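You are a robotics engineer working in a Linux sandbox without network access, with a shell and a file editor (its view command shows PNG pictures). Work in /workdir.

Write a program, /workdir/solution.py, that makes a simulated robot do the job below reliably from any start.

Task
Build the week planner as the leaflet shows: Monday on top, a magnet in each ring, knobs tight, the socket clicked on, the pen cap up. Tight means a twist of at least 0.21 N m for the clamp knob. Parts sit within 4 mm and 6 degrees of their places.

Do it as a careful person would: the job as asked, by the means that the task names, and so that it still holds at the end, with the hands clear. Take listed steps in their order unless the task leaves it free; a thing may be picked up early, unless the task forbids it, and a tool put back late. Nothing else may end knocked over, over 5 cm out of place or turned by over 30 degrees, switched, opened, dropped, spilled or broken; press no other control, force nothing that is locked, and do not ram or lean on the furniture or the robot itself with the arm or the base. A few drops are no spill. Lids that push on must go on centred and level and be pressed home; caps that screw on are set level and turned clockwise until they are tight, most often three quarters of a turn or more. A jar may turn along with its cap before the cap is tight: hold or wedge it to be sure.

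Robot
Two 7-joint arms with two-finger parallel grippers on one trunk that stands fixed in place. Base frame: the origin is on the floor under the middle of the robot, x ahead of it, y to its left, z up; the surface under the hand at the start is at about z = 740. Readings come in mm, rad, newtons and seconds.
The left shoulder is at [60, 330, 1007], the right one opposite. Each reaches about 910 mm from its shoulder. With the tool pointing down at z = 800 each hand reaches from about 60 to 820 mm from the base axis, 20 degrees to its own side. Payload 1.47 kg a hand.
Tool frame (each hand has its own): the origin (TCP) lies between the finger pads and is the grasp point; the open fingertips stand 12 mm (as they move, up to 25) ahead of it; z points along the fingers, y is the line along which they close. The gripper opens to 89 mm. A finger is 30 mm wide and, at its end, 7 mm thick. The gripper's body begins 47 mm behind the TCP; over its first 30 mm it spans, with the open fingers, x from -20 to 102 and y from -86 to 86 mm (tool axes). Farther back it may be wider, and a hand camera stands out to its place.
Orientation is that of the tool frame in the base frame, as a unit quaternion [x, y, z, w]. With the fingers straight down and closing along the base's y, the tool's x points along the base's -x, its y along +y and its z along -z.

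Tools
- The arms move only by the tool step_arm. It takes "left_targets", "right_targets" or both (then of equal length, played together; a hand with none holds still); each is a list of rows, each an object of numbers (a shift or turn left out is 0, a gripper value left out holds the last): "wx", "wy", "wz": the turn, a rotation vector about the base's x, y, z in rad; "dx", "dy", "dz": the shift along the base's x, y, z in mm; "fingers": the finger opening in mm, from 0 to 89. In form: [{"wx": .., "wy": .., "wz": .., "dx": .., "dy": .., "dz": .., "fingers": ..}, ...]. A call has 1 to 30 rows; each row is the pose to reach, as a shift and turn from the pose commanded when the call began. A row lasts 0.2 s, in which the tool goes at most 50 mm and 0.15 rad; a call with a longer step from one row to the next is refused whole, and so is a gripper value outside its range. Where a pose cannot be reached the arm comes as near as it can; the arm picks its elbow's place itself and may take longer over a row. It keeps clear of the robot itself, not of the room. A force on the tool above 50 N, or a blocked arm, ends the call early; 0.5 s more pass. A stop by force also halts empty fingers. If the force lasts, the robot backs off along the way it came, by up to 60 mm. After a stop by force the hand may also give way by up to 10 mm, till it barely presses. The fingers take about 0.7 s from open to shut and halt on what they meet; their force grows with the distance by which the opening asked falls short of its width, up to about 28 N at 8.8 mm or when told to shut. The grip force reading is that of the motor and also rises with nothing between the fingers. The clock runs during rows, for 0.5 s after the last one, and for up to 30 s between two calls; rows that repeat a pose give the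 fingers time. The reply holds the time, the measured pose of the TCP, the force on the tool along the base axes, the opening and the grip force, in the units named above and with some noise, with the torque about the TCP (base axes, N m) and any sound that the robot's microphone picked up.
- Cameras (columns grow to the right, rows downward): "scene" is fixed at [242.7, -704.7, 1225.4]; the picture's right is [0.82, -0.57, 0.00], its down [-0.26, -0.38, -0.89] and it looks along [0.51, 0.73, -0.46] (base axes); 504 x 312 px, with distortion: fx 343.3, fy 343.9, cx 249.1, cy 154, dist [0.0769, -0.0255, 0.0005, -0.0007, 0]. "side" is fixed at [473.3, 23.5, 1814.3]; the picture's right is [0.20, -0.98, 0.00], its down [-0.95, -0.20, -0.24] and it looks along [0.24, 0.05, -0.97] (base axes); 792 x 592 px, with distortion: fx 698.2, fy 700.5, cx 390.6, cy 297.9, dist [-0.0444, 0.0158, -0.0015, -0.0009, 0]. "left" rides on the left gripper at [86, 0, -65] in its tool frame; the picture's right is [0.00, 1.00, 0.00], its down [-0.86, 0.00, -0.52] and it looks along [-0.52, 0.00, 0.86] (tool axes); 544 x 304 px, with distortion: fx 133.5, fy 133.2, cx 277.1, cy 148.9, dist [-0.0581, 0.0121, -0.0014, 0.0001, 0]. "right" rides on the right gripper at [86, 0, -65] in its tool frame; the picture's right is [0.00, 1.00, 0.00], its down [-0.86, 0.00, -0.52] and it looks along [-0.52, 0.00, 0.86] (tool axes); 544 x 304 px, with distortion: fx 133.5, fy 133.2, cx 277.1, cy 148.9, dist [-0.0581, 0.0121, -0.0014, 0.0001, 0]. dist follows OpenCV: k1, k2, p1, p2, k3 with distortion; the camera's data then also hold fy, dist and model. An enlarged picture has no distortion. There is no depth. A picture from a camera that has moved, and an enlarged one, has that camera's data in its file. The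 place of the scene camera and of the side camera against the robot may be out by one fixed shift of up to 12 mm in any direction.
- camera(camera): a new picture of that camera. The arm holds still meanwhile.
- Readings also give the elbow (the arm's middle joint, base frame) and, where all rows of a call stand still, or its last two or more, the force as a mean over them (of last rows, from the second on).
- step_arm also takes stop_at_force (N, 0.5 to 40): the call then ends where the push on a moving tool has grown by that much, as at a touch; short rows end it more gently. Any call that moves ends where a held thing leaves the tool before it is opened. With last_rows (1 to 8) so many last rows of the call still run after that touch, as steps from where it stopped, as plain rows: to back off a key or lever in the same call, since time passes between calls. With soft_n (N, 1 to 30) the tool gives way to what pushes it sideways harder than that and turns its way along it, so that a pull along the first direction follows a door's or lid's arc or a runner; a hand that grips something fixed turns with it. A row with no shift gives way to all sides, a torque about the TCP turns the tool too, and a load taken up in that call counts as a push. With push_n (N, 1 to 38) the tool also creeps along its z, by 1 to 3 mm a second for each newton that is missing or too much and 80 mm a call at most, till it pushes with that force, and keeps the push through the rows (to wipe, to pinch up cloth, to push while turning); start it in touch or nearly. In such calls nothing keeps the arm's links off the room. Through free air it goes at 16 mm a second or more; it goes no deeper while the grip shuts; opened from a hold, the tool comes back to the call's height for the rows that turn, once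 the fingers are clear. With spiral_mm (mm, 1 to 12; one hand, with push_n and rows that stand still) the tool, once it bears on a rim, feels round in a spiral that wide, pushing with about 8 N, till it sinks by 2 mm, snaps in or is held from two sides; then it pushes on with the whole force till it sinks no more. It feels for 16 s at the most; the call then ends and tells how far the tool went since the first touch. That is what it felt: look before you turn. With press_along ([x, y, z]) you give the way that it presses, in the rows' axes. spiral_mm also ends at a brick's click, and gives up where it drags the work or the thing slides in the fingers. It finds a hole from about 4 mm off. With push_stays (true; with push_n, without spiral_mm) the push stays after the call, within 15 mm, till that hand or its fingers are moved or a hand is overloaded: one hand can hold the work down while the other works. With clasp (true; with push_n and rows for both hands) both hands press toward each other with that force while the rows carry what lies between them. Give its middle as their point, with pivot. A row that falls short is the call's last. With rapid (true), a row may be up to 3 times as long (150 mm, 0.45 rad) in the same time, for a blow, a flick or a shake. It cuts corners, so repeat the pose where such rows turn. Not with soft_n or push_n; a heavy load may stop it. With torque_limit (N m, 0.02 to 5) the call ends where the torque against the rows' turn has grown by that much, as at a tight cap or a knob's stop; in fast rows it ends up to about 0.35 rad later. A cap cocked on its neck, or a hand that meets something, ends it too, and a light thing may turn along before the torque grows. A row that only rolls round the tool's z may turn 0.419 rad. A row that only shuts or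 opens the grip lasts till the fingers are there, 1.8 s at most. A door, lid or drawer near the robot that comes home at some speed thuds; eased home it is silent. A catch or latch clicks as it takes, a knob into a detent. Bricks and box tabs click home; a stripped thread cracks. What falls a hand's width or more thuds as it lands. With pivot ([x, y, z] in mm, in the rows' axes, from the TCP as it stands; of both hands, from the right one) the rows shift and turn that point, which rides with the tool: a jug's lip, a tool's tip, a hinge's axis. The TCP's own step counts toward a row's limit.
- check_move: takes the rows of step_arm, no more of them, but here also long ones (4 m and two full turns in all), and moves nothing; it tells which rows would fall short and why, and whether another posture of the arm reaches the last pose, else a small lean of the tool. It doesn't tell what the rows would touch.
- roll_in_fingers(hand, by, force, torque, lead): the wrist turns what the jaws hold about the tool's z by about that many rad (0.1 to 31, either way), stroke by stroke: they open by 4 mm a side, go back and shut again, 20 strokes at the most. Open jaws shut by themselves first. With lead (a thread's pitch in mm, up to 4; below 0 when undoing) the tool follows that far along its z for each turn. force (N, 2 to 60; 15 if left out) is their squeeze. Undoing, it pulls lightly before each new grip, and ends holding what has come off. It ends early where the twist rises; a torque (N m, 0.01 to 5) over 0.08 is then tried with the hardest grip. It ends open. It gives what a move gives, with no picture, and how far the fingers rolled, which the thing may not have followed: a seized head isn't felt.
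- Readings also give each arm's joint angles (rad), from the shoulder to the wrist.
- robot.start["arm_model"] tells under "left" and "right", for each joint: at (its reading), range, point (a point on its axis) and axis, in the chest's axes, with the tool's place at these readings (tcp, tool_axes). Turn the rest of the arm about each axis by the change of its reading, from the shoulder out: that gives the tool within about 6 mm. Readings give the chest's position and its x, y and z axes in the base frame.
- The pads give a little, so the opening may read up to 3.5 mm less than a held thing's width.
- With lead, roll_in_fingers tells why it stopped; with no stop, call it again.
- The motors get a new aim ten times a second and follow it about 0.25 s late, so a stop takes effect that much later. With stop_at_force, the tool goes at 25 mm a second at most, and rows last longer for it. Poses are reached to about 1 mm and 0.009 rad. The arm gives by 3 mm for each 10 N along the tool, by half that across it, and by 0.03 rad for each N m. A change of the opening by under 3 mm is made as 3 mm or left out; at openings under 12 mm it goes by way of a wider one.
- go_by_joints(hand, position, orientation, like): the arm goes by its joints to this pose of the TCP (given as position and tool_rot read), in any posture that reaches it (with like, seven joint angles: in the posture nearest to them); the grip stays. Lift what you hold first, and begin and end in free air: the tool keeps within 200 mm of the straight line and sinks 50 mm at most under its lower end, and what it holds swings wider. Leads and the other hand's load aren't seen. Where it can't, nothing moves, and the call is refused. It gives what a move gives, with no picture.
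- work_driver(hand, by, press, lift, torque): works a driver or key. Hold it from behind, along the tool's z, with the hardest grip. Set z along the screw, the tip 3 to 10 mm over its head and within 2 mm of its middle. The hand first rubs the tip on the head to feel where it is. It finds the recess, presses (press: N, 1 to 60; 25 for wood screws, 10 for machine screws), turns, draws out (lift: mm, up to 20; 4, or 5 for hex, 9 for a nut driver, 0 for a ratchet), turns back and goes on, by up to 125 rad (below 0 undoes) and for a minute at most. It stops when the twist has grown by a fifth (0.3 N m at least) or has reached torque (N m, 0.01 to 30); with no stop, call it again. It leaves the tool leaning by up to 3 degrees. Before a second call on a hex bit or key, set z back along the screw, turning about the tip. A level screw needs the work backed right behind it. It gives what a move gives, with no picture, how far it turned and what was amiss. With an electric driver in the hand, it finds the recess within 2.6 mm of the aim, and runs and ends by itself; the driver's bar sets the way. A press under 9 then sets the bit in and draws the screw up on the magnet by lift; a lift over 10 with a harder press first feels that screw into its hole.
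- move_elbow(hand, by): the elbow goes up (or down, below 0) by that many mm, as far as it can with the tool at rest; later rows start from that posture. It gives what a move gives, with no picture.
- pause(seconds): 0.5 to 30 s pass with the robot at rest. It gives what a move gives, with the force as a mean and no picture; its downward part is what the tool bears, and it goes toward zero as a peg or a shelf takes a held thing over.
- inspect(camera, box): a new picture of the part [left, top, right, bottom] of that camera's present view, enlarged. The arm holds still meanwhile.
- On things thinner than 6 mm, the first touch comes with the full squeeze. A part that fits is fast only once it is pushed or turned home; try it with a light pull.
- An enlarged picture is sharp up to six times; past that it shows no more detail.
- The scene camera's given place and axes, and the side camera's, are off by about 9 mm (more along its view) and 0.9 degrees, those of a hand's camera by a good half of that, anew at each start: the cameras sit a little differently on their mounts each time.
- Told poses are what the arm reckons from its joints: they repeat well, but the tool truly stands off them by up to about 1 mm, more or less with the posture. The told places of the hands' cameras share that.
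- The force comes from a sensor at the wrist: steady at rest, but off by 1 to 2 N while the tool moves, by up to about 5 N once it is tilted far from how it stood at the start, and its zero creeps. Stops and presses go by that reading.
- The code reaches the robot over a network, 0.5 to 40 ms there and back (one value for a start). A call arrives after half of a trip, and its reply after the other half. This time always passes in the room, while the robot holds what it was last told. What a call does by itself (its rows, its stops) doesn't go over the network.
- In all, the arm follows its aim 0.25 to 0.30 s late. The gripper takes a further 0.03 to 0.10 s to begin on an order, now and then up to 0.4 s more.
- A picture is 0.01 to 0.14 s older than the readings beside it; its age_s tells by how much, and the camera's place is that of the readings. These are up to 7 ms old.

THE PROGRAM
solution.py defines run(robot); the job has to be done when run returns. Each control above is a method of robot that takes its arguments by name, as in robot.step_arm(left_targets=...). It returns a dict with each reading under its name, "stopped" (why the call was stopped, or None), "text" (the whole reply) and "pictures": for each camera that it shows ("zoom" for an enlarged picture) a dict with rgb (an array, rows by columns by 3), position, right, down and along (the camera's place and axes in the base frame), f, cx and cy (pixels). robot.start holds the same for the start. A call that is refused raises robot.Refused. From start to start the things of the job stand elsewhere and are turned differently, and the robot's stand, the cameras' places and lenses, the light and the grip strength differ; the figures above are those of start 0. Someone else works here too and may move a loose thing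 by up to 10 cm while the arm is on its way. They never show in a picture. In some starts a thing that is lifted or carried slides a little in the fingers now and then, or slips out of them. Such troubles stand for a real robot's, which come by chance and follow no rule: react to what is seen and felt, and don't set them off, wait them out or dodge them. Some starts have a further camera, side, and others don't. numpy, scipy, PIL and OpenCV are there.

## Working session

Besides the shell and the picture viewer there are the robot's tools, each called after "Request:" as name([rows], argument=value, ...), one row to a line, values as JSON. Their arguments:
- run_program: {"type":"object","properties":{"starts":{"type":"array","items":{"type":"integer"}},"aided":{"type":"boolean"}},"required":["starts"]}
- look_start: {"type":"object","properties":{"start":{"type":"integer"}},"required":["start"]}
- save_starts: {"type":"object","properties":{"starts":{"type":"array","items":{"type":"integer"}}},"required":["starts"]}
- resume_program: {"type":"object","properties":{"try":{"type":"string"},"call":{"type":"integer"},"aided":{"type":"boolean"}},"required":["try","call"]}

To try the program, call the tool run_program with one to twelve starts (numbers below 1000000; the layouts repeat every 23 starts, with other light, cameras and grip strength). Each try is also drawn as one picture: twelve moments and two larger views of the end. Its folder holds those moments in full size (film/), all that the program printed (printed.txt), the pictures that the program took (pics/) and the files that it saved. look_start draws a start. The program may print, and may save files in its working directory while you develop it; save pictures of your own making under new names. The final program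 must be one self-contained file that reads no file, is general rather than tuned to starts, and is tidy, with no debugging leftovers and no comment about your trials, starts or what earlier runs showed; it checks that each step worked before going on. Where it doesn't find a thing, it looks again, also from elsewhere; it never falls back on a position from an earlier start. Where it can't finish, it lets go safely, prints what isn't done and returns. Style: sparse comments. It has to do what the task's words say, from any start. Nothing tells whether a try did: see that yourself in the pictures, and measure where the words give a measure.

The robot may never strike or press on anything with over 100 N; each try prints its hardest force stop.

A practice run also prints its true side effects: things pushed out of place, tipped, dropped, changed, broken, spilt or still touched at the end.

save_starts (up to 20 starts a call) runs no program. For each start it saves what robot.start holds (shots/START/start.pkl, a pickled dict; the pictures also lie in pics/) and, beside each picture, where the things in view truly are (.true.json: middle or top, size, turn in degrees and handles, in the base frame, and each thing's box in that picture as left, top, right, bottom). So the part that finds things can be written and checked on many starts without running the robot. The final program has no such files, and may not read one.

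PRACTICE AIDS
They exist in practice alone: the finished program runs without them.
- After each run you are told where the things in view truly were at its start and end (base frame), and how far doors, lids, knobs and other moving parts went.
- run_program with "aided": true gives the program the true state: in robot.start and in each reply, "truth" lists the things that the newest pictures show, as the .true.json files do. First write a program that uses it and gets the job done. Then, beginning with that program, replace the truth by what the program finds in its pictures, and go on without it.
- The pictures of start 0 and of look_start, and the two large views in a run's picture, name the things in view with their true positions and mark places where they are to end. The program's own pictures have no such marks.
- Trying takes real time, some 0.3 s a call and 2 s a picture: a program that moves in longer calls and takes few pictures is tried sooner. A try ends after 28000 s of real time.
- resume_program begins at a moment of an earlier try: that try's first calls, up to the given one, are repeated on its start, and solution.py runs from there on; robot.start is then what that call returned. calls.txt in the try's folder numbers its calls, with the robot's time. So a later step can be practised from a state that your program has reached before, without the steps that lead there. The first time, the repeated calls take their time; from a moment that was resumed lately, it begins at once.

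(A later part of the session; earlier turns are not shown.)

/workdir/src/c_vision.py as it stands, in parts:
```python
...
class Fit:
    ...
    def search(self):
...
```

```bash
cd /workdir
awk '/STEP 11/,0' runs/081_start7010/dev.txt | grep -v "  see magnet" | cut -c1-210 | head -90
```

```text
[669] STEP 11 the left knob t 984 real 1178
[669] relay knob right c3.5 h[ 0.  0. 27.] o50 [ 553 -365  767] z[ 0.  0. -1.] x[0.9 0.5 0. ] -> [ 542 -120  767] z[ 0.  0. -1.] x[1. 0. 0.] + left c5.6 h[ 0.  0. 27.] o50 [ 542 -120  767] z[ 0.  0. -1.] x[1. 0
[669] TAKE knob right c3.5 h[ 0.  0. 27.] o50 [ 553 -365  767] z[ 0.  0. -1.] x[0.9 0.5 0. ] -> [ 542 -120  767] z[ 0.  0. -1.] x[1. 0. 0.]
[673]   see knob [99] q 0.62 s 0.62 n 159 mm 0.30 d [ 0.24 -0.14 -0.24] [ 0.03 -0.07  0.31]
[677]   see knob [100] q 0.58 s 0.58 n 119 mm 0.30 d [-0.21 -0.13 -0.  ] [ 0.05 -0.07  0.  ]
[679]   see knob [101] q 0.57 s 0.57 n 119 mm 0.30 d [-0.05 -0.03 -0.03] [-0.02  0.02  0.  ]
[679]   see knob [101] q 0.56 s 0.56 n 119 mm 0.30 d [-0.16 -0.09 -0.15] [-0.06  0.09  0.  ]
[679]   held 28.7 
[683]   see knob [102] q 0.56 s 0.56 n 119 mm 0.30 d [-0.05  0.01 -0.01] [0.02 0.01 0.  ]
[683]   see knob [102] q 0.56 s 0.56 n 119 mm 0.30 d [-0.12  0.01 -0.07] [ 0.02  0.06 -0.  ]
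[688]   see knob [103] q 0.60 s 0.60 n 159 mm 0.30 d [ 0.34 -0.12  0.01] [ 0.   -0.05  0.23]
[688] TAKE knob left c5.6 h[ 0.  0. 27.] o50 [ 542 -120  767] z[ 0.  0. -1.] x[1. 0. 0.] -> [628 193 981] z[-0.  0. -1.] x[ 0.3 -1.  -0. ]
[697]   see knob [104] q 0.53 s 0.53 n 159 mm 0.30 d [0.23 0.36 0.23] [ 0.02 -0.07 -0.37]
[701]   see knob [105] q 0.53 s 0.53 n 115 mm 0.30 d [-1.    0.    0.23] [-0.01 -0.14  0.  ]
[703]   see knob [106] q 0.48 s 0.48 n 115 mm 0.30 d [-0.07 -0.02 -0.03] [ 0.01 -0.02  0.  ]
[703]   see knob [106] q 0.48 s 0.48 n 115 mm 0.30 d [-0.22 -0.01 -0.16] [0.01 0.02 0.  ]
[703]   held 28.7 
[711]   see knob [107] q 0.48 s 0.48 n 117 mm 0.30 d [-0.04  0.08 -0.05] [-0.1  0.   0. ]
[711]   see knob [107] q 0.47 s 0.47 n 119 mm 0.30 d [-0.16  0.38 -0.34] [-0.3  -0.05  0.  ]
[715]   site 108 q 0.58 n 225 d [-0.66  2.74  1.74] [ 0.17 -0.14 -0.02] eye [ 677.  -78. 1120.]
[716]   site 109 q 0.60 n 234 d [-0.84  0.46  1.71] [-0.17 -0.58 -0.1 ] eye [ 655.  110. 1080.]
[716]   see knob [108, 109] q 0.46 s 0.46 n 218 mm 0.30 d [ 0.02  2.19 -4.16] [ 0.67  0.06 -0.  ]
[716]   lined True  base true[ 0.2  0.5 -0.4] y-90 t0
[739]   lower end [-0.3  1.9  9.3  0.2  0.1 -0.2] F [-0.2  0.   7.7  0.1  0.1  0. ] steps 22 maxlat 0.7 maxT 0.10 Fz 9:2 9:8 9:1 9:3 9:7 9:1 9:2 9:8 9:1 9:3 9:8
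[744]   see knob [110] q 0.17 s 0.17 n 154 mm 0.30 d [-0.26 -1.85 -0.14] [0.02 0.01 0.  ]
[746]   ~ roll_in_fingers fingers rolled: 8.5 | strokes: 4
[748]   ~ roll_in_fingers fingers rolled: 8.5 | strokes: 4
[750]   ~ roll_in_fingers heard: thud | fingers rolled: 5.76 | strokes: 3 | stopped: the grip shut on nothing
[752] TROUBLE the knob has fallen off
[782] EXAMINE knob False [558. 185. 769.] up [1. 0. 0.] moved [13.  0.] q [0.11] [117, 118, 119]  mm 0.30 22s
[794] EXAMINE knob False [569. 186. 763.] up [ 0.  0. -1.] moved [ 15. 180.] q [0.12] [120, 121, 122]  mm 0.30 18s
[794] found 111 116 41.0 knob MISSING
[828] EXAMINE knob False [ 855. -755.  747.] up [-0.  0. -1.] moved [ 44. 151.] q [0.07] [133, 134, 135]  mm 0.30 19s
[839] EXAMINE knob False [ 791. -708.  755.] up [ 1. -0.  0.] moved [8. 1.] q [0.15] [136, 137, 138]  mm 0.30 18s
[851] EXAMINE knob False [ 817. -755.  747.] up [-0. -0. -1.] moved [ 43. 143.] q [0.06] [139, 140, 141]  mm 0.30 20s
[862] EXAMINE knob False [ 767. -705.  755.] up [ 1. -0.  0.] moved [5. 2.] q [0.16] [142, 143, 144]  mm 0.30 17s
[873] EXAMINE knob False [569. 196. 764.] up [-0. -0.  1.] moved [6. 0.] q [0.1] [145, 146, 147]  mm 0.30 19s
[873] found 111 132 95.0 knob MISSING
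[873] TROUBLE no knob is to be seen
[900] EXAMINE knob False [653. -46. 752.] up [ 0.14 -0.37 -0.92] moved [14. 90.] q [0.29] [154, 155, 156]  mm 0.30 22s
[910] EXAMINE knob False [563. -46. 772.] up [ 1. -0.  0.] moved [4. 1.] q [0.09] [157, 158, 159]  mm 0.30 23s
[924] EXAMINE knob False [569. 185. 764.] up [ 0. -0. -1.] moved [ 16. 180.] q [0.09] [160, 161, 162]  mm 0.30 24s
[924] found 148 153 71.1 knob MISSING
[959] EXAMINE knob False [ 931. -708.  755.] up [ 0.5  -0.87  0.  ] moved [67. 61.] q [0.1] [173, 174, 175]  mm 0.30 17s
[970] EXAMINE knob False [ 973. -708.  755.] up [ 1. -0. -0.] moved [ 11. 179.] q [0.11] [176, 177, 178]  mm 0.30 17s
[982] EXAMINE knob False [569. 197. 764.] up [-0.  0.  1.] moved [6. 0.] q [0.1] [179, 180, 181]  mm 0.30 19s
[982] found 148 172 55.0 knob MISSING
[982] TROUBLE no knob is to be seen
[1013] EXAMINE knob False [566. 197. 771.] up [ 1. -0. -0.] moved [4. 0.] q [0.07] [188, 189, 190]  mm 0.30 22s
[1025] EXAMINE knob False [569. 196. 763.] up [ 0.  0. -1.] moved [ 15. 180.] q [0.11] [191, 192, 193]  mm 0.30 19s
[1025] found 182 187 42.4 knob MISSING
[1059] EXAMINE knob False [ 777. -710.  755.] up [ 1. -0. -0.] moved [ 10. 179.] q [0.14] [204, 205, 206]  mm 0.30 15s
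[1071] EXAMINE knob False [560. 196. 762.] up [ 0. -0. -1.] moved [ 14. 180.] q [0.1] [207, 208, 209]  mm 0.30 20s
[1071] found 182 203 37.1 knob MISSING
[1071] TROUBLE no knob is to be seen
[1099] EXAMINE knob False [569. 197. 771.] up [1. 0. 0.] moved [ 21. 180.] q [0.08] [216, 217, 218]  mm 0.30 24s
[1111] EXAMINE knob False [569. 186. 763.] up [-0.  0.  1.] moved [8. 0.] q [0.12] [219, 220, 221]  mm 0.30 21s
[1111] found 210 215 46.7 knob MISSING
[1145] EXAMINE knob False [ 770. -709.  755.] up [1. 0. 0.] moved [4. 1.] q [0.14] [232, 233, 234]  mm 0.30 15s
[1156] EXAMINE knob False [ 802. -708.  755.] up [1. 0. 0.] moved [8. 1.] q [0.16] [235, 236, 237]  mm 0.30 15s
[1170] EXAMINE knob False [ 816. -745.  747.] up [-0.  0.  1.] moved [ 50. 143.] q [0.06] [238, 239, 240]  mm 0.30 20s
[1181] EXAMINE knob False [563. 205. 770.] up [1. 0. 0.] moved [ 18. 179.] q [0.12] [241, 242, 243]  mm 0.30 18s
[1193] EXAMINE knob False [559. 196. 762.] up [ 0. -0.  1.] moved [4. 0.] q [0.1] [244, 245, 246]  mm 0.30 18s
[1193] found 210 231 88.0 knob MISSING
[1193] TROUBLE no knob is to be seen
[1224] EXAMINE knob False [565. -31. 770.] up [ 1. -0.  0.] moved [ 12. 180.] q [0.1] [253, 254, 255]  mm 0.30 25s
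[1224] found 247 252 26.6 knob MISSING
[1263] EXAMINE knob False [ 852. -755.  747.] up [-0.  0.  1.] moved [45. 95.] q [0.06] [266, 267, 268]  mm 0.30 18s
[1274] EXAMINE knob False [ 799. -708.  755.] up [ 1.  0. -0.] moved [ 14. 179.] q [0.15] [269, 270, 271]  mm 0.30 15s
[1286] EXAMINE knob False [ 816. -755.  747.] up [ 0.  0. -1.] moved [ 46. 148.] q [0.06] [272, 273, 274]  mm 0.30 17s
[1297] EXAMINE knob False [ 769. -699.  755.] up [ 1. -0.  0.] moved [2. 0.] q [0.09] [275, 276, 277]  mm 0.30 16s
[1297] found 247 265 69.1 knob MISSING
[1297] TROUBLE no knob is to be seen
[1325] EXAMINE knob False [653. -49. 763.] up [-0.  0. -1.] moved [  6. 106.] q [0.14] [284, 285, 286]  mm 0.30 21s
[1335] EXAMINE knob False [563. -46. 772.] up [ 1. -0.  0.] moved [4. 2.] q [0.09] [287, 288, 289]  mm 0.30 17s
[1349] EXAMINE knob False [570. 186. 762.] up [-0. -0.  1.] moved [4. 0.] q [0.12] [290, 291, 292]  mm 0.30 21s
[1349] found 278 283 61.6 knob MISSING
[1384] EXAMINE knob False [ 912. -708.  755.] up [ 0.5   0.87 -0.  ] moved [ 63. 180.] q [0.1] [303, 304, 305]  mm 0.30 15s
[1397] EXAMINE knob False [563. 196. 762.] up [-0.  0.  1.] moved [4. 0.] q [0.08] [306, 307, 308]  mm 0.30 20s
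[1397] found 278 302 37.8 knob MISSING
[1397] TROUBLE no knob is to be seen
[1425] EXAMINE knob False [563. 198. 771.] up [ 1. -0. -0.] moved [2. 0.] q [0.07] [315, 316, 317]  mm 0.30 17s
[1437] EXAMINE knob False [569. 196. 763.] up [ 0.  0. -1.] moved [ 14. 180.] q [0.11] [318, 319, 320]  mm 0.30 19s
[1437] found 309 314 37.4 knob MISSING
[1471] EXAMINE knob False [ 771. -709.  755.] up [1. 0. 0.] moved [5. 0.] q [0.14] [331, 332, 333]  mm 0.30 13s
[1482] EXAMINE knob False [ 807. -709.  755.] up [ 1. -0. -0.] moved [ 12. 179.] q [0.16] [334, 335, 336]  mm 0.30 15s
[1494] EXAMINE knob False [569. 195. 763.] up [ 0. -0.  1.] moved [3. 0.] q [0.11] [337, 338, 339]  mm 0.30 17s
[1494] found 309 330 47.8 knob MISSING
[1494] TROUBLE no knob is to be seen
[1521] EXAMINE knob False [563. 202. 771.] up [ 1. -0. -0.] moved [ 14. 180.] q [0.06] [346, 347, 348]  mm 0.30 19s
```

```bash
cd /workdir && awk '/STEP 23/,0' runs/081_start7016/dev.txt | cut -c1-210 | head -50; for s in runs/081_*; do echo $s $(grep -c TROUBLE $s/dev.txt) $(grep -c "TROUBLE.*slip" $s/dev.txt); done
```

```text
[1331] STEP 23 the pen t 1853 real 2393
[1331] TAKE pen left c8.7 h[-23.   0.  67.] o36 [818 319 773] z[ 0.26  0.   -0.97] x[ 0. -1. -0.] -> [669 -76 834] z[ 0.69 -0.73 -0.  ] x[0. 0. 1.]
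[1337]   see pen [202] q 0.43 s 0.43 n 197 mm 0.00 d [ 1.16  1.78 -0.56] [-0.11 -0.   -0.07]
[1341]   see pen [203] q 0.43 s 0.43 n 168 mm 0.00 d [0.04 0.26 0.22] [ 0.15 -0.02  0.08]
[1343]   see pen [204] q 0.47 s 0.47 n 168 mm 0.00 d [-0.09 -0.03 -0.02] [-0.01  0.03 -0.03]
[1343]   see pen [204] q 0.48 s 0.48 n 169 mm 0.00 d [ 0.08  0.51 -0.59] [0.2  0.03 0.05]
[1343]   held 15.7 true[ 0.3 -1.4  0.6] y-2 t90
[1348]   ~ step_arm heard: thud | stopped in row 6 (left hand): the held thing left the tool; the commanded pose is now the measured one
[1348] TROUBLE the left arm was stopped on its way
[1375] EXAMINE pen True [719. 101. 776.] up [ 0.79  0.62 -0.  ] moved [131. 179.] q [0.52] [211, 212, 213] true[-0.4  0.1  0.8] y179 t90 mm 0.00 19s
[1375] found 205 210 20.1 pen [719 101 776]
[1375] handover pen NONE 0.4s
[1375] TROUBLE the pen is out of reach
[1402] EXAMINE pen True [719. 101. 777.] up [ 0.86 -0.51  0.  ] moved [137. 179.] q [0.54] [220, 221, 222] true[-0.5 -0.1  0.4] y179 t90 mm 0.00 23s
[1402] found 214 219 27.2 pen [719 101 777]
[1402] handover pen NONE 0.6s
[1402] TROUBLE the pen is out of reach
[1430] EXAMINE pen True [724. 106. 766.] up [ 0.96 -0.02 -0.28] moved [142. 175.] q [0.42] [229, 230, 231] true[-5.2 -4.9 11.1] y179 t90 mm 0.30 25s
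[1430] found 223 228 26.9 pen [724 106 766]
[1430] handover pen NONE 0.5s
[1430] TROUBLE the pen is out of reach
[1458] EXAMINE pen True [720. 101. 776.] up [ 0.8   0.6  -0.01] moved [30. 37.] q [0.5] [238, 239, 240] true[-0.6  0.3  0.8] y179 t90 mm 0.00 28s
[1458] found 232 237 29.8 pen [720 101 776]
[1458] handover pen NONE 0.4s
[1458] TROUBLE the pen is out of reach
[1485] EXAMINE pen True [720. 101. 776.] up [ 0.88 -0.48 -0.  ] moved [133. 179.] q [0.5] [247, 248, 249] true[-0.6  0.4  1. ] y179 t90 mm 0.00 20s
[1485] found 241 246 22.5 pen [720 101 776]
[1485] handover pen NONE 0.5s
[1485] TROUBLE the pen is out of reach
[1512] EXAMINE pen True [720. 101. 776.] up [ 0.65  0.76 -0.  ] moved [137. 180.] q [0.52] [256, 257, 258] true[-0.6 -0.2  0.8] y179 t90 mm 0.00 18s
[1512] found 250 255 20.6 pen [720 101 776]
[1512] handover pen NONE 0.4s
[1512] TROUBLE the pen is out of reach
[1539] EXAMINE pen True [722. 102. 768.] up [ 0.99 -0.01 -0.16] moved [138. 177.] q [0.46] [265, 266, 267] true[-2.6 -1.   9.5] y179 t90 mm 0.26 17s
[1539] found 259 264 18.9 pen [722 102 768]
[1539] handover pen NONE 0.3s
[1539] TROUBLE the pen is out of reach
[1568] EXAMINE pen True [718. 101. 778.] up [ 0.35 -0.93  0.03] moved [29. 69.] q [0.42] [274, 275, 276] true[ 0.9 -0.4 -0.7] y179 t90 mm 0.00 21s
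[1568] found 268 273 22.0 pen [718 101 778]
[1568] handover pen NONE 0.4s
[1568] TROUBLE the pen is out of reach
[1594] EXAMINE pen False [737. 105. 748.] up [ 0.71  0.71 -0.  ] moved [134. 174.] q [0.2] [283, 284, 285] true[-17.9  -4.2  29.1] y179 t90 mm 0.30 21s
[1594] found 277 282 22.4 pen MISSING
[1632] EXAMINE pen False [709. 103. 788.] up [ 0.43 -0.88  0.22] moved [132. 178.] q [0.27] [296, 297, 298] true[  9.7  -2.5 -11.2] y179 t90 mm 0.34 19s
[1632] found 277 295 21.7 pen MISSING
[1632] handover pen NONE 0.4s
[1632] TROUBLE the pen is out of reach
[1660] EXAMINE pen True [719. 101. 776.] up [-0.42 -0.91 -0.01] moved [137. 180.] q [0.53] [305, 306, 307] true[-0.5  0.2  0.7] y179 t90 mm 0.00 18s
[1660] found 299 304 19.7 pen [719 101 776]
[1660] handover pen NONE 0.3s
runs/081_start7010 15 0
runs/081_start7011 0 0
runs/081_start7012 4 0
runs/081_start7013 2 0
runs/081_start7014 1 0
runs/081_start7015 2 1
runs/081_start7016 16 0
runs/081_start7017 4 0
runs/081_start7018 4 0
runs/081_start7019 6 1
runs/081_start7020 1 0
runs/081_start7021 3 1
```

```bash
cd /workdir && cat show.py | head -30; python3 show.py 081_start7010 2 800 107 108 109 110 && cp tmp/m.png tmp/m1.png; python3 show.py 081_start7010 2 800 107 108 109 110 p
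```

```text
from t10 import *
import os, glob, copy
def show(run,cols,w,idx,plain=False):
    if run.lstrip('-').isdigit(): run=os.path.basename(sorted(glob.glob('/workdir/runs/*'))[int(run)])
    V=views(run); K=kinds(); ims=[]
    for i in idx:
        v=V[i]; last={}
        for name,g,T,s,a in v.p['fits']: last[name]=T
        items=[] if plain else [(K[n].shape,T) for n,T in last.items() if n in K]
        v.pose=v.p.get('pose2',v.pose)
        im=overlay(v,items=items,s=2)
        cv2.putText(im,str(i),(5,40),0,1.4,(0,255,255),3); ims.append(im)
    mont(ims,cols,'/workdir/tmp/m.png',w)
if __name__=='__main__':
    show(sys.argv[1],int(sys.argv[2]),int(sys.argv[3]),[int(a) for a in sys.argv[4:] if a!='p'],'p' in sys.argv)
```

View /workdir/tmp/m1.png

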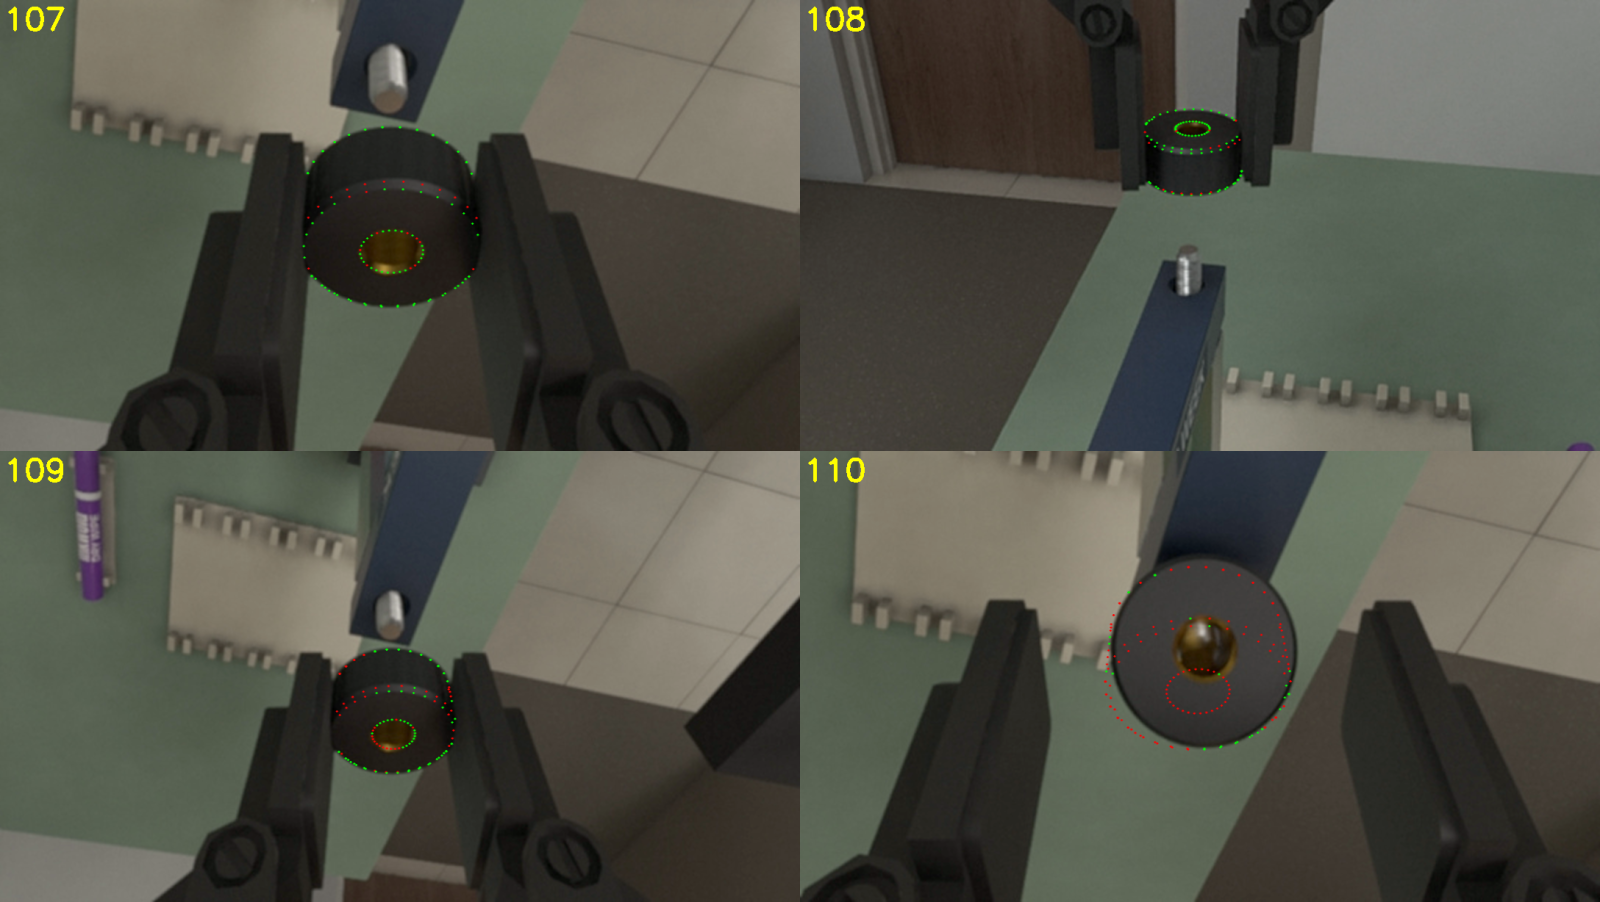

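```bash
cd /workdir && sed -n 205,300p src/h_handling.py; grep -n "def insert" -A95 src/h_handling.py
```

```text
    def watch(self, arm, points, line, skip, avoid=(), dips=(12, 27, 45)):
        """Takes a free hand to where its camera sees the points, as nearly along the line as may be."""
        centre, distance = (points.min(0) + points.max(0)) / 2, 150 + 0.35 * np.linalg.norm(np.ptp(points, axis=0))
        screens = Boxes.join([arm.other.body(), self.room.boxes(skip)])
        obstacles, hand, stands = Boxes.join([arm.obstacles(), *avoid]), gripper_boxes(89), []
        for yaw, dip, lean, far in itertools.product(range(-100, 101, 20), dips, (15, 35), (1, 1.3, 1.8)):
            sight, R = about(Z, yaw) @ about(Y, dip) @ X, tool_axes(yaw, 121 - dip - lean)
            T = frame(centre - far * distance * sight - R @ arm.mount[:3, 3], R)
            cost = far / 3 + yaw * arm.side / 900 + max(TABLE + 120 - T[2, 3], 0) / 150
            stands.append((cost - abs(sight @ line) - 1.5 * arm.sees_from(T, points, screens), T))
        fit = (T for _, T in sorted(stands, key=lambda stand: stand[0])
               if hand.at(T).clearance(obstacles) > 25 and arm.postures([T], obstacles, 10)[1].min(initial=99) < 5)
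        if not any(arm.reach(T, opening=89, avoid=avoid) for T in itertools.islice(fit, 6)):
            raise Trouble(f'the {arm.hand} hand has nowhere to watch from')

    def view_on_site(self, arm, part, points, least=0.4):
        """A view of the part whose camera pose is trued up by what it shows of the planner so far."""
        base, built = self.room.parts[0], Shape(2.5)
        members = [other for other in self.room.parts if other is base or other.rides(base) and other is not part]
        for member in members:
            built.include(member.shape, inverse(base.pose) @ member.pose)
        view = arm.picture(points)
        hands, view.shade = view.blockers, 0.4
        view.block(Boxes.join([hands, self.room.boxes(members)]))
        fit = Fit([(built.done(), view)], base.pose, (2, 2, 2, 0.3, 0.3, 0.4), pivot=points.mean(0))
        if fit.score < least:
            raise Trouble('the base is not where it was')
        view.pose = base.pose @ inverse(fit.pose) @ view.pose
        return view.block(Boxes.join([hands, self.room.boxes([part])]))

    def follow_base(self, arm, part, points):
        """Takes a view on site and notes from it how the planner has shifted on the table."""
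        base, view, centre = self.room.parts[0], self.view_on_site(arm, part, points, 0.3), points.mean(0)
        drift = arm.pose @ arm.mount @ inverse(view.pose)
        drift = shifted(turned(np.eye(4), about(Z, heading(drift[:3, 0])), centre),
                        flattened(placed(drift, centre) - centre, Z))
        base.put(drift @ base.pose)
        view.pose = drift @ view.pose
        return view

    def line_up(self, part, seat):
        """Measures how a held part stands to the rim of its seat; a short one takes both cameras."""
        arm, kind, ends = part.carrier, part.kind, grown(part, seat, 20)
        tool, points = arm.pose, np.vstack([grown(part, part.pose, 15), ends, ends - 20 * Z])
        views = [self.view_on_site(arm.other, part, points)]
        if not kind.slender:
            with contextlib.suppress(Trouble):
                views.append(self.view_on_site(arm, part, points))
        sigma, grasp = (3, 0.5, 3, 0.3, 2, 0.3), (tool[:3, :3], tool[:3, 3])
        best = Sighting(kind, part.pose, views, sigma, *grasp).or_slid(sigma).or_sunk(sigma)
        for angle in (8, -8, 16, -16, 24, -24):
            if best.quality < 0.4:
                other = Sighting(kind, turned(part.pose, about(tool[:3, 1], angle), tool[:3, 3]), views, sigma, *grasp)
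                best = other if other.quality > max(best.quality + 0.1, 0.4) else best
        if best.marks and best.mismatch > 0.3:
            best = best.best_lookalike(np.array(sigma) / 4, 0.15)
        change = gap(best.pose, part.pose)
        if best.quality > 0.3:
            part.regrip(best.pose)
            part.looks = None
        return change[0] < 8 and change[1] < 5 if best.quality > 0.3 else not kind.slender

    def confirm(self, arm, part):
        """Checks that a part sits where it was put."""
        view = self.view_on_site(arm, part, grown(part, part.pose, 30))
        sighting = Sighting(part.kind, part.pose, [view], (2, 2, 2, 1, 1, 1))
        miss = flattened(placed(sighting.pose, part.shape.middle) - part.centre, unit(view.eye - part.centre))
        if sighting.quality < 0.25 or np.linalg.norm(miss) > 4:
            part.put(part.pose)
            raise Trouble(f'the {part.name} is not in its place')

    def take(self, part, leg):
        berth, giver, self.handled = leg.take, part.carrier, part
        arm, hold = berth.arm, berth.hold
        if not isinstance(giver, Arm):
            part.put(berth.pose, giver)
            self.make_way(arm.other, part.centre)
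        tool = self.tried = part.pose @ berth.grasp
        arm.travel(backed(tool), [tool, shifted(tool, berth.spot.lift)], leg.like, berth.opening)
        self.look_at(arm, part)
        misses = sum(gap(tool, T)[0] < 25 for T in self.room.setbacks)
        self.pinch(part, berth, backed(part.pose @ berth.grasp, -2 * (misses % 3 == 2)))
        part.put(arm.pose @ inverse(hold.tool), arm)
        part.hold, part.looks = hold, None
        self.look_in_hand(arm, part)
        if isinstance(giver, Arm):
            giver.grip(min(giver.width + 16, 89))
            giver.line(backed(giver.aim))
            self.park(giver)
        else:
            arm.shift(berth.spot.lift, 15)
        self.look_in_hand(arm, part)

    @staticmethod
    def pinch(part, berth, tool):
        """Moves in and shuts the fingers on a part, a little higher each time that they catch on what is under it."""
410:    def insert(self, part, goal, depth, suits=lambda hold: True, press=5.0, slack=3.0):
411-        """Brings a part over a seat of this depth and lowers it in, trying round about if it catches on the rim."""
412-        spot, offsets = Spot([goal @ spin for spin in part.kind.spins], (depth + ABOVE_RIM) * Z, suits), list(SEARCH)
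413-        for _ in range(3):
414-            berth = self.bring(part, spot)
415-            arm, goal, rim = berth.arm, berth.pose, shifted(berth.pose, depth * Z)
416-            lowered = arm.body().at(frame(-spot.lift))
417-            points = np.vstack([placed(T, part.kind.inner[:30]) for T in (part.pose, rim, goal)])
418-            line = arm.pose[:3, 1] * (1 if part.kind.slender else 0.2)
419-            self.watch(arm.other, points, line, [part], [lowered, lowered.at(frame(-HOVER * arm.pose[:3, 2]))])
420-            aside = unit(np.cross(Z, arm.pose[:3, 1]))
421-            while offsets and self.line_up(part, rim):
422-                across, along = offsets.pop(0)
423-                if self.lower(part, shifted(goal, across * aside + along * np.cross(aside, Z)), depth, press) < slack:
424-                    return berth
425-                arm.shift((goal[2, 3] - part.pose[2, 3]) * Z + spot.lift, 8)
426-                part.check_held()
427-            if not offsets:
428-                break
429-        arm.shift(ABOVE_RIM * Z, 8, stop_at_force=5)
430-        raise Trouble(f'the {part.name} does not go in')
431-
432-    @staticmethod
433-    def lower(part, goal, depth, press):
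434-        """Lowers a held part in small steps, giving way sideways, till it bears; tells what is left to go."""
435-        arm, tool, up = part.carrier, goal @ inverse(part.offset), goal[:3, 2]
436-        arm.line(shifted(tool, (depth + ABOVE_RIM) * up), 10)
437-        rest, height, nudges = arm.weigh(), depth + 3, 0
438-        arm.line(shifted(tool, (depth + 4) * up), 5, stop_at_force=5)
439-        while height > -6:
440-            stopped = arm.line(shifted(tool, height * up), 4, stop_at_force=press + 3)
441-            force, torque = arm.wrench - rest
442-            push, reached = force @ up, (part.pose - goal)[:3, 3] @ up
443-            side = force - push * up
444-            if reached > 4.5 and (stopped or push > 3.5 or abs(torque @ tool[:3, 1]) > 0.25 and push > 1.2):
445-                if np.linalg.norm(side) < 0.5 or nudges == 4:
446-                    break
447-                tool, height, nudges = shifted(tool, 0.8 * unit(side)), reached - 0.3, nudges + 1
448-            elif stopped or push > press:
449-                break
450-            else:
451-                tool = shifted(tool, 0.2 * (side - np.clip(side, -0.6, 0.6)))
452-                height -= 1 if height > depth - 6 or height < 4.5 else min(height - 4, 10)
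453-        return (part.pose - goal)[:3, 3] @ up
454-
455-    def clear_round(self, part):
456-        """Moves aside a neighbour that keeps the fingers off a part, or drags either into the open."""
457-        flat = np.ptp(placed(part.pose, part.shape.corners)[:, 2]) < 10
458-        if flat and self.drag(part):
459-            return
460-        gaps = {other: other.boxes.clearance(part.boxes, 99) for other in self.room.parts[1:]
461-                if other is not part and other.carrier is None and other.pose is not None}
462-        near = sorted(gaps, key=gaps.get)[:3]
463-        culprits = [other for other in near if Planner(self.room, part, [other]).berths(self.here(part), 1)]
464-        if any(self.move_aside(other, part.boxes) for other in culprits) or not flat and self.drag(part):
465-            return
466-        for other in [other for other in near if gaps[other] < 15]:
467-            if self.move_aside(other, part.boxes) or self.drag(other) and self.move_aside(other, part.boxes):
468-                return
469-        raise Trouble(f'the {part.name} is out of reach')
470-
471-    def drag_ways(self, part):
472-        """Ways into the open for a long part, each as a shift to the side and a shift toward the robot."""
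473-        others, lying = self.room.clutter([part]), part.kind.settled(part.pose)
474-        least, planner = min(part.boxes.clearance(others), 6) - 1.5, Planner(self.room, part)
475-        ways = itertools.product(range(-400, 401, 20), range(-40, 200, 20), (0, 5, -5, 12, -12, 25, -25))
476-        for length, pull, skew in sorted(ways, key=lambda way: np.abs(way) @ (1, 1, 10)):
477-            slide = length * about(Z, skew) @ Y
478-            end = slide - pull * X
479-            offsets = [*np.linspace(0 * X, slide, 12), *np.linspace(slide, end, 6)]
480-            if ((length or not skew) and self.on_table(part, shifted(lying, end))
481-                    and part.boxes.at(frame(end)).clearance(others) > 15
482-                    and all(part.boxes.at(frame(offset)).clearance(others) > least for offset in offsets)
483-                    and all(planner.berths(Spot([shifted(lying, end + lag * X)]), 1) for lag in (12, 0))):
484-                yield [shift for shift in (slide, -pull * X) if shift.any()]
485-
486-    def drag_stance(self, part, start, shift):
487-        """An arm, a tool pose in the part's frame and an opening with which fingertips on its top can shift it."""
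488-        corners, along = placed(start, part.shape.corners), flattened(start[:3, :3] @ part.kind.long, Z)
489-        top = np.r_[placed(start, part.shape.middle)[:2], corners[:, 2].max()]
490-        tip, obstacles = 0.3 * np.ptp(corners @ along) * along, self.room.obstacles([part])
491-        stances = [(top + s * tip, tool_axes(heading(along) + yaw, pitch), 70)
492-                   for s in (0, 1, -1) for pitch in (15, 30, 45) for yaw in (90, -90)]
493-        stances += [(top - 1.2 * s * tip, tool_axes(heading(s * tip) + yaw, pitch), 8)
494-                    for yaw in (0, 35, -35) for pitch in (30, 50) for s in (1, -1)]
495-        for (point, R, opening), arm in itertools.product(stances, self.room.arms):
496-            tool, hand = frame(point - R @ (-16, 0, fingertip(opening)), R), gripper_boxes(opening)
497-            poses = [shifted(tool, offset) for offset in (50 * Z, 0 * Z, shift, shift + 50 * Z)]
498-            way = [tool, *between(tool, poses[2], 25)]
499-            if (R[0, 2] > -0.2 and all(hand.at(T).clearance(obstacles) > 2 for T in way)
500-                    and len(arm.postures(poses, obstacles, 10)[1])):
501-                return arm, inverse(start) @ tool, opening
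502-        return None
503-
504-    def drag(self, part):
505-        """Slides a long part into the open with two fingertips pressed on its top; tells whether there was a way."""
```

```bash
cd /workdir && cat > tmp/ks.py <<'E'
import glob,re,numpy as np
num=lambda s:[float(x) for x in s.split()]
rows=[]
for f in sorted(glob.glob('runs/07[569]_*/dev.txt')+glob.glob('runs/08*/dev.txt')):
    L=open(f).read().split('\n')
    for i,l in enumerate(L):
        if 'lower end' in l and 'see knob' in L[i+1] and 'lined' in L[i-1]:
            j=i-2
            while 'site' not in L[j]: j-=1
            if 'site' not in L[j-1]: continue
            d=lambda l:num(re.search(r' d \[(.*?)\]',l)[1])
            eye=lambda l:np.array(num(re.search(r'eye \[(.*?)\]',l)[1]))
            end=num(re.search(r'end \[(.*?)\]',l)[1])[:3]; q=float(re.search(r' q (\S+)',L[i+1])[1]); k=d(L[j+1]); kq=float(re.search(r' q (\S+)',L[j+1])[1])
            side=[x for x in L[:i] if 'STEP' in x][-1].split()[4]
            rows.append((side,f[5:8]+f[14:18],d(L[j-1]),d(L[j]),k,kq,end,q,l.split('Fz')[1]))
for side in ('right','left'):
    R=[r for r in rows if r[0]==side]; print(side,len(R))
    for n,k in (('site other',2),('site own',3),('knob d',4),('end',6)):
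        A=np.array([r[k] for r in R]); print('  ',n,A.mean(0).round(1),A.std(0).round(1))
    K=np.array([np.subtract(r[6],r[4]) for r in R]); print('   end by joints',K.mean(0).round(1),K.std(0).round(1),np.sort(K[:,2]).round(1)[[0,1,-3,-2,-1]],'end z',np.sort([r[6][2] for r in R])[[0,1,-3,-2,-1]],'q',np.sort([r[7] for r in R])[:5])
    for r in sorted(R,key=lambda r:-np.linalg.norm(r[4]))[:5]: print('     ',*r[1:])
E
python3 tmp/ks.py
```

```text
right 43
   site other [ 0.1  0.1 -0. ] [0.9 0.8 1.1]
   site own [0.2 0.2 0.7] [0.6 1.  1. ]
   knob d [ 0.1 -0.6 -0.5] [0.5 1.5 0.8]
   end [ 0.2 -0.3  7.7] [0.7 0.6 0.7]
   end by joints [0.1 0.3 8.1] [0.9 1.9 0.9] [3.6 6.9 9.1 9.2 9.2] end z [4.8 6.7 8.6 8.8 9.3] q [0.4  0.43 0.44 0.45 0.46]
      0750/de [0.29, 1.36, 0.5] [0.45, 2.51, 1.8] [-0.17, -3.31, -1.18] 0.53 [1.3, -0.1, 6.7] 0.62  7:5 7:1 7:3 7:6 7:3 7:4
      0765/de [1.38, -1.0, 0.44] [1.35, 0.65, 2.95] [0.13, -3.44, 0.07] 0.42 [2.1, 0.3, 8.3] 0.58  13:2 8:5 8:2 8:6 8:2 8:6 8:6
      0817015 [0.19, 0.8, -1.08] [0.43, 1.54, 2.7] [0.53, -3.19, -0.93] 0.45 [0.7, -0.2, 7.7] 0.52  8:4 8:1 8:4
      0796002 [0.39, -0.29, -0.71] [0.59, -1.06, 0.59] [0.06, 3.16, 0.97] 0.52 [0.4, -1.4, 7.9] 0.59  12:2 8:6 8:5 8:6
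      0817011 [0.0, -0.29, -0.79] [-0.45, 1.84, 0.31] [0.61, -2.41, -1.36] 0.49 [-0.9, 1.2, 7.0] 0.54  12:2 11:3 7:5 7:4 7:3 7:6
left 43
   site other [-0.6 -0.1 -0.1] [0.8 1.  0.8]
   site own [-1.   0.3  0.8] [0.9 0.8 0.9]
   knob d [ 1.1 -0.6 -0.7] [0.7 1.3 1.1]
   end [0.  0.3 7.7] [0.4 0.6 0.8]
   end by joints [-1.1  0.9  8.3] [0.7 1.3 1. ] [ 6.4  6.4  9.7  9.7 13.5] end z [5.8 6.4 8.7 8.7 9.3] q [0.17 0.46 0.47 0.49 0.52]
      0817010 [-0.66, 2.74, 1.74] [-0.84, 0.46, 1.71] [0.02, 2.19, -4.16] 0.46 [-0.3, 1.9, 9.3] 0.17  9:2 9:8 9:1 9:3 9:7 9:1 9:2 9:8 9:1 9:3 9:8
      07513/d [-0.66, 1.14, -1.22] [-1.98, 1.19, 1.97] [1.91, -3.18, 0.57] 0.5 [0.3, 0.7, 8.3] 0.63  8:5
      0796020 [-1.78, 1.01, -1.53] [-2.66, 0.73, 0.09] [2.8, -1.64, 0.79] 0.43 [0.3, 0.9, 8.7] 0.58  13:2 9:-2 9:2 9:7
      0753015 [-2.55, -1.48, 0.06] [-2.81, -0.01, 1.13] [2.66, 0.4, -1.7] 0.39 [0.2, 0.1, 6.5] 0.6  11:2 7:4 7:5
      0817017 [1.41, 0.9, 0.45] [1.81, -0.08, 1.16] [-0.25, -3.01, 0.77] 0.52 [0.0, 0.3, 7.7] 0.66  8:4
```

```bash
cd /workdir && python3 show.py 081_start7016 2 800 211 212 213 205; sed -n 150,295p src/e_motion.py; grep -n "^SEARCH" src/*.py
```

```text
        if not len(q):
            return q, np.zeros(0)
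        order = np.argsort(self.chain.discomfort(q))[:1 + len(q) * 3 // 4]
        way = [T for A, B in zip(poses, poses[1:]) for T in between(A, B, 35)]
        trail, good = self.chain.follow(q[order[::1 + len(order) // count]], poses[:1] + way)
        flat, shape = trail.reshape(-1, 7), trail.shape[:2]
        good &= self.link_room(flat, obstacles).reshape(shape).min(1) > 8
        good &= self.chain.agility(flat).reshape(shape).min(1) > (0.045 if way else 0)
        return trail[good, 0], self.chain.discomfort(flat).reshape(shape).max(1)[good]

    def path_check(self, goal):
        """A test of whether a close row of postures keeps the arm clear on its way to the goal."""
        obstacles, hand, ends = self.obstacles(), self.hand_boxes(), self.chain.forward([self.joints, goal])[0]
        slack = [min(hand.at(T).clearance(obstacles), MARGIN) - 4 for T in ends]
        ceiling = max(ends[:, 2, 3].max() + 80, TABLE + 380)
        edge = min(ends[:, 0, 3].min() - 30, 420 if self.load else 300)
        link_room = min(self.link_room(self.joints, obstacles)[0], 15) - 10

        def clear(q):
            poses = self.chain.forward(q)[0]
            at = poses[:, :3, 3]
            if at[:, 2].max() > ceiling or at[:, 0].min() < edge or self.link_room(q, obstacles).min() < link_room:
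                return False
            need = np.min([s + 0.2 * np.linalg.norm(at - T[:3, 3], axis=1) for s, T in zip(slack, ends)], 0)
            return all(hand.at(poses[i]).clearance(obstacles) >= min(need[i], MARGIN)
                       for i in np.argsort(np.arange(len(q)) % 7))

        return clear

    def low_route(self, goal):
        """A path on which the joints turn evenly while the load keeps low and over the table, in case it slips."""
        start, clear, random = self.joints, self.path_check(goal), self.room.random
        ends = self.chain.forward([start, goal])[0]
        (A, B), twist, tracks = np.c_[ends[:, :3, 3], [0, 1]], gap(*ends)[1], []
        rolls = self.load[0].kind.round
        for stray in np.linspace(0, 1, 400):
            stops = A + (B - A) * np.sort(random.uniform(size=(2, 3)), 0)[:, [0, 0, 1, 2]]
            stops[:, :3] += stray * random.uniform((-190, -130, 0), (130, 130, 260 * stray), (2, 3))
            tracks.append(np.vstack([A, stops, B]))

        def exposure(track):
            steps, (x, _, z, _) = np.diff(track, axis=0), np.linspace(track[:-1], track[1:], 4).T
            scatter = np.maximum((0.8 if rolls else 0.3) * (z - TABLE), 25)
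            harm = (np.exp((TABLE_EDGE - x) / scatter) + (not rolls) * np.exp((x - OUT_OF_REACH) / scatter)
                    + (z - TABLE) / 600)
            return harm.mean(1) @ np.maximum(np.linalg.norm(steps[:, :3], axis=1) / PACE[0],
                                             steps[:, 3] * twist / PACE[1])

        paces = np.r_[[1 / 20] * 3, len(joint_line(start, goal))]
        for track in sorted(tracks, key=exposure):
            track = np.vstack([np.linspace(a, b, 2 + int(np.linalg.norm((b - a) * paces)))
                               for a, b in zip(track, track[1:])])
            q = self.chain.nudged(start + track[:, 3:] * (goal - start), track[:, :3])
            if self.chain.margins(q[1:]).min() > 0 and np.abs(np.diff(q, axis=0)).max() < 0.15 and clear(q):
                return q
        return None

    def route(self, goal):
        """Postures to pass by straight lines in joint space, found by growing a tree of moves from either end."""
        start, clear, random = self.joints, self.path_check(goal), self.room.random
        if clear(joint_line(start, goal)):
            return [start, goal]
        ends, trees = self.chain.forward([start, goal])[0], [[[start]], [[goal]]]
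        for attempt in range(400):
            mine, theirs = trees[attempt % 2], trees[1 - attempt % 2]
            aim = start + (goal - start) * random.uniform(size=7) + random.normal(size=7) * (0.15 + attempt / 600)
            if attempt < 60:
                end, across = ends[attempt % 2], (ends[1 - attempt % 2] - ends[attempt % 2])[:3, 3]
                offset = random.normal(size=3) * 30 + Z * (40 + 12 * (attempt % 20))
                offset += attempt // 20 * random.uniform(0, 0.6) * across
                aim = self.chain.follow(mine[0], between(end, shifted(end, offset), 60))[0][0, -1]
            aim = np.clip(aim, *self.chain.limits.T)
            branch = min(mine, key=lambda path: effort(path[-1], aim))
            if not clear(joint_line(branch[-1], aim)):
                continue
            mine.append(branch + [aim])
            for other in sorted(theirs, key=lambda path: effort(path[-1], aim))[:3]:
                if clear(joint_line(aim, other[-1])):
                    path, stops = (mine[-1] + other[::-1])[::-1 if attempt % 2 else 1], [0]
                    while stops[-1] < len(path) - 1:
                        stops.append(next(j for j in range(len(path) - 1, stops[-1], -1)
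                                          if j == stops[-1] + 1 or clear(joint_line(path[stops[-1]], path[j]))))
                    return [path[i] for i in stops]
        return None

    def travel(self, T, *arguments, **options):
        if not self.reach(T, *arguments, **options):
            raise Trouble(f'the {self.hand} arm has no way to {T[:3, 3].round()}')

    def reach(self, T, then=(), like=None, opening=None, avoid=()):
        """Goes to T through free air, in a posture fit for the straight moves that follow; tells whether it could."""
        if opening is not None and opening < self.width and self.hand_boxes().at(T).clearance(self.obstacles()) < 10:
            self.grip(opening)
        if self.hand_boxes().at(T).clearance(self.obstacles()) < 0:
            return False
        goals, costs = self.postures([T, *then], Boxes.join([self.obstacles(), *avoid]))
        goals = goals[np.argsort(costs + effort(goals, self.joints if like is None else like))]
        routes, move = ((self.low_route, self.route), self.glide) if self.load else ((self.route,), self.swing)
        for route, goal in itertools.product(routes, goals[::1 + len(goals) // 4]):
            path = route(goal)
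            if path is not None and move(path, T):
                self.rows([T], opening)
                return True
        return False

    def swing(self, path, T):
        """Runs through the postures in hops; tells whether the robot took them all."""
        hops = [q for a, b in zip(path, path[1:])
                for q in np.linspace(a, b, 2 + int(np.max(np.abs(b - a) * JOINT_WEIGHTS) / 0.8))[1:]]
        return all(map(self.hop, hops, [*self.chain.forward(hops)[0][:-1], T]))

    def glide(self, path, T):
        """Carries a load gently: the tool follows the path in rows, and hops only set the posture right."""
        way = np.vstack([joint_line(a, b, 0.01) for a, b in zip(path, path[1:])])
        poses = self.chain.forward(way)[0]
        paces = np.cumsum([0] + [max(np.divide(gap(A, B), PACE)) for A, B in zip(poses, poses[1:])])
        marks = np.searchsorted(paces, np.linspace(0, paces[-1], 2 + int(paces[-1]))[1:-1])
        way, poses = np.vstack([way[marks], path[-1]]), [*poses[marks], T]
        obstacles = self.obstacles()
        while poses:
            trail = self.chain.follow([self.joints], poses[:30])[0][0]
            near = np.max(np.abs(trail - way[:30]) * JOINT_WEIGHTS, 1) < 0.25
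            safe = ((self.chain.agility(trail) > 0.07) & (self.chain.margins(trail) > 0)
                    & (self.link_room(trail, obstacles) > 5))
            count = int(np.cumprod(near & safe).sum())
            if count and self.rows(poses[:count]):
                raise Snag(f'the {self.hand} arm was stopped on its way')
            count = count or min(2, len(poses))
            if not self.hop(way[count - 1], poses[count - 1]):
                return False
            way, poses = way[count:], poses[count:]
        return True

    def hop(self, q, T):
        try:
            reply = self.room.call('go_by_joints', hand=self.hand, position=T[:3, 3].tolist(), like=q.tolist(),
                                   orientation=Rotation.from_matrix(T[:3, :3]).as_quat().tolist())
        except Trouble:
            return False
        self.aim = self.pose if reply['stopped'] else T
        if reply['stopped']:
            raise Snag(f'the {self.hand} arm was stopped on its way')
        return True

    def rows(self, poses, opening=None, **options):
        rows = []
src/h_handling.py:11:SEARCH = ((0, 0), (0, 1.8), (0, -1.8), (1.8, 0), (-1.8, 0), (0, 3.5), (0, -3.5), (3.5, 0), (-3.5, 0))
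```

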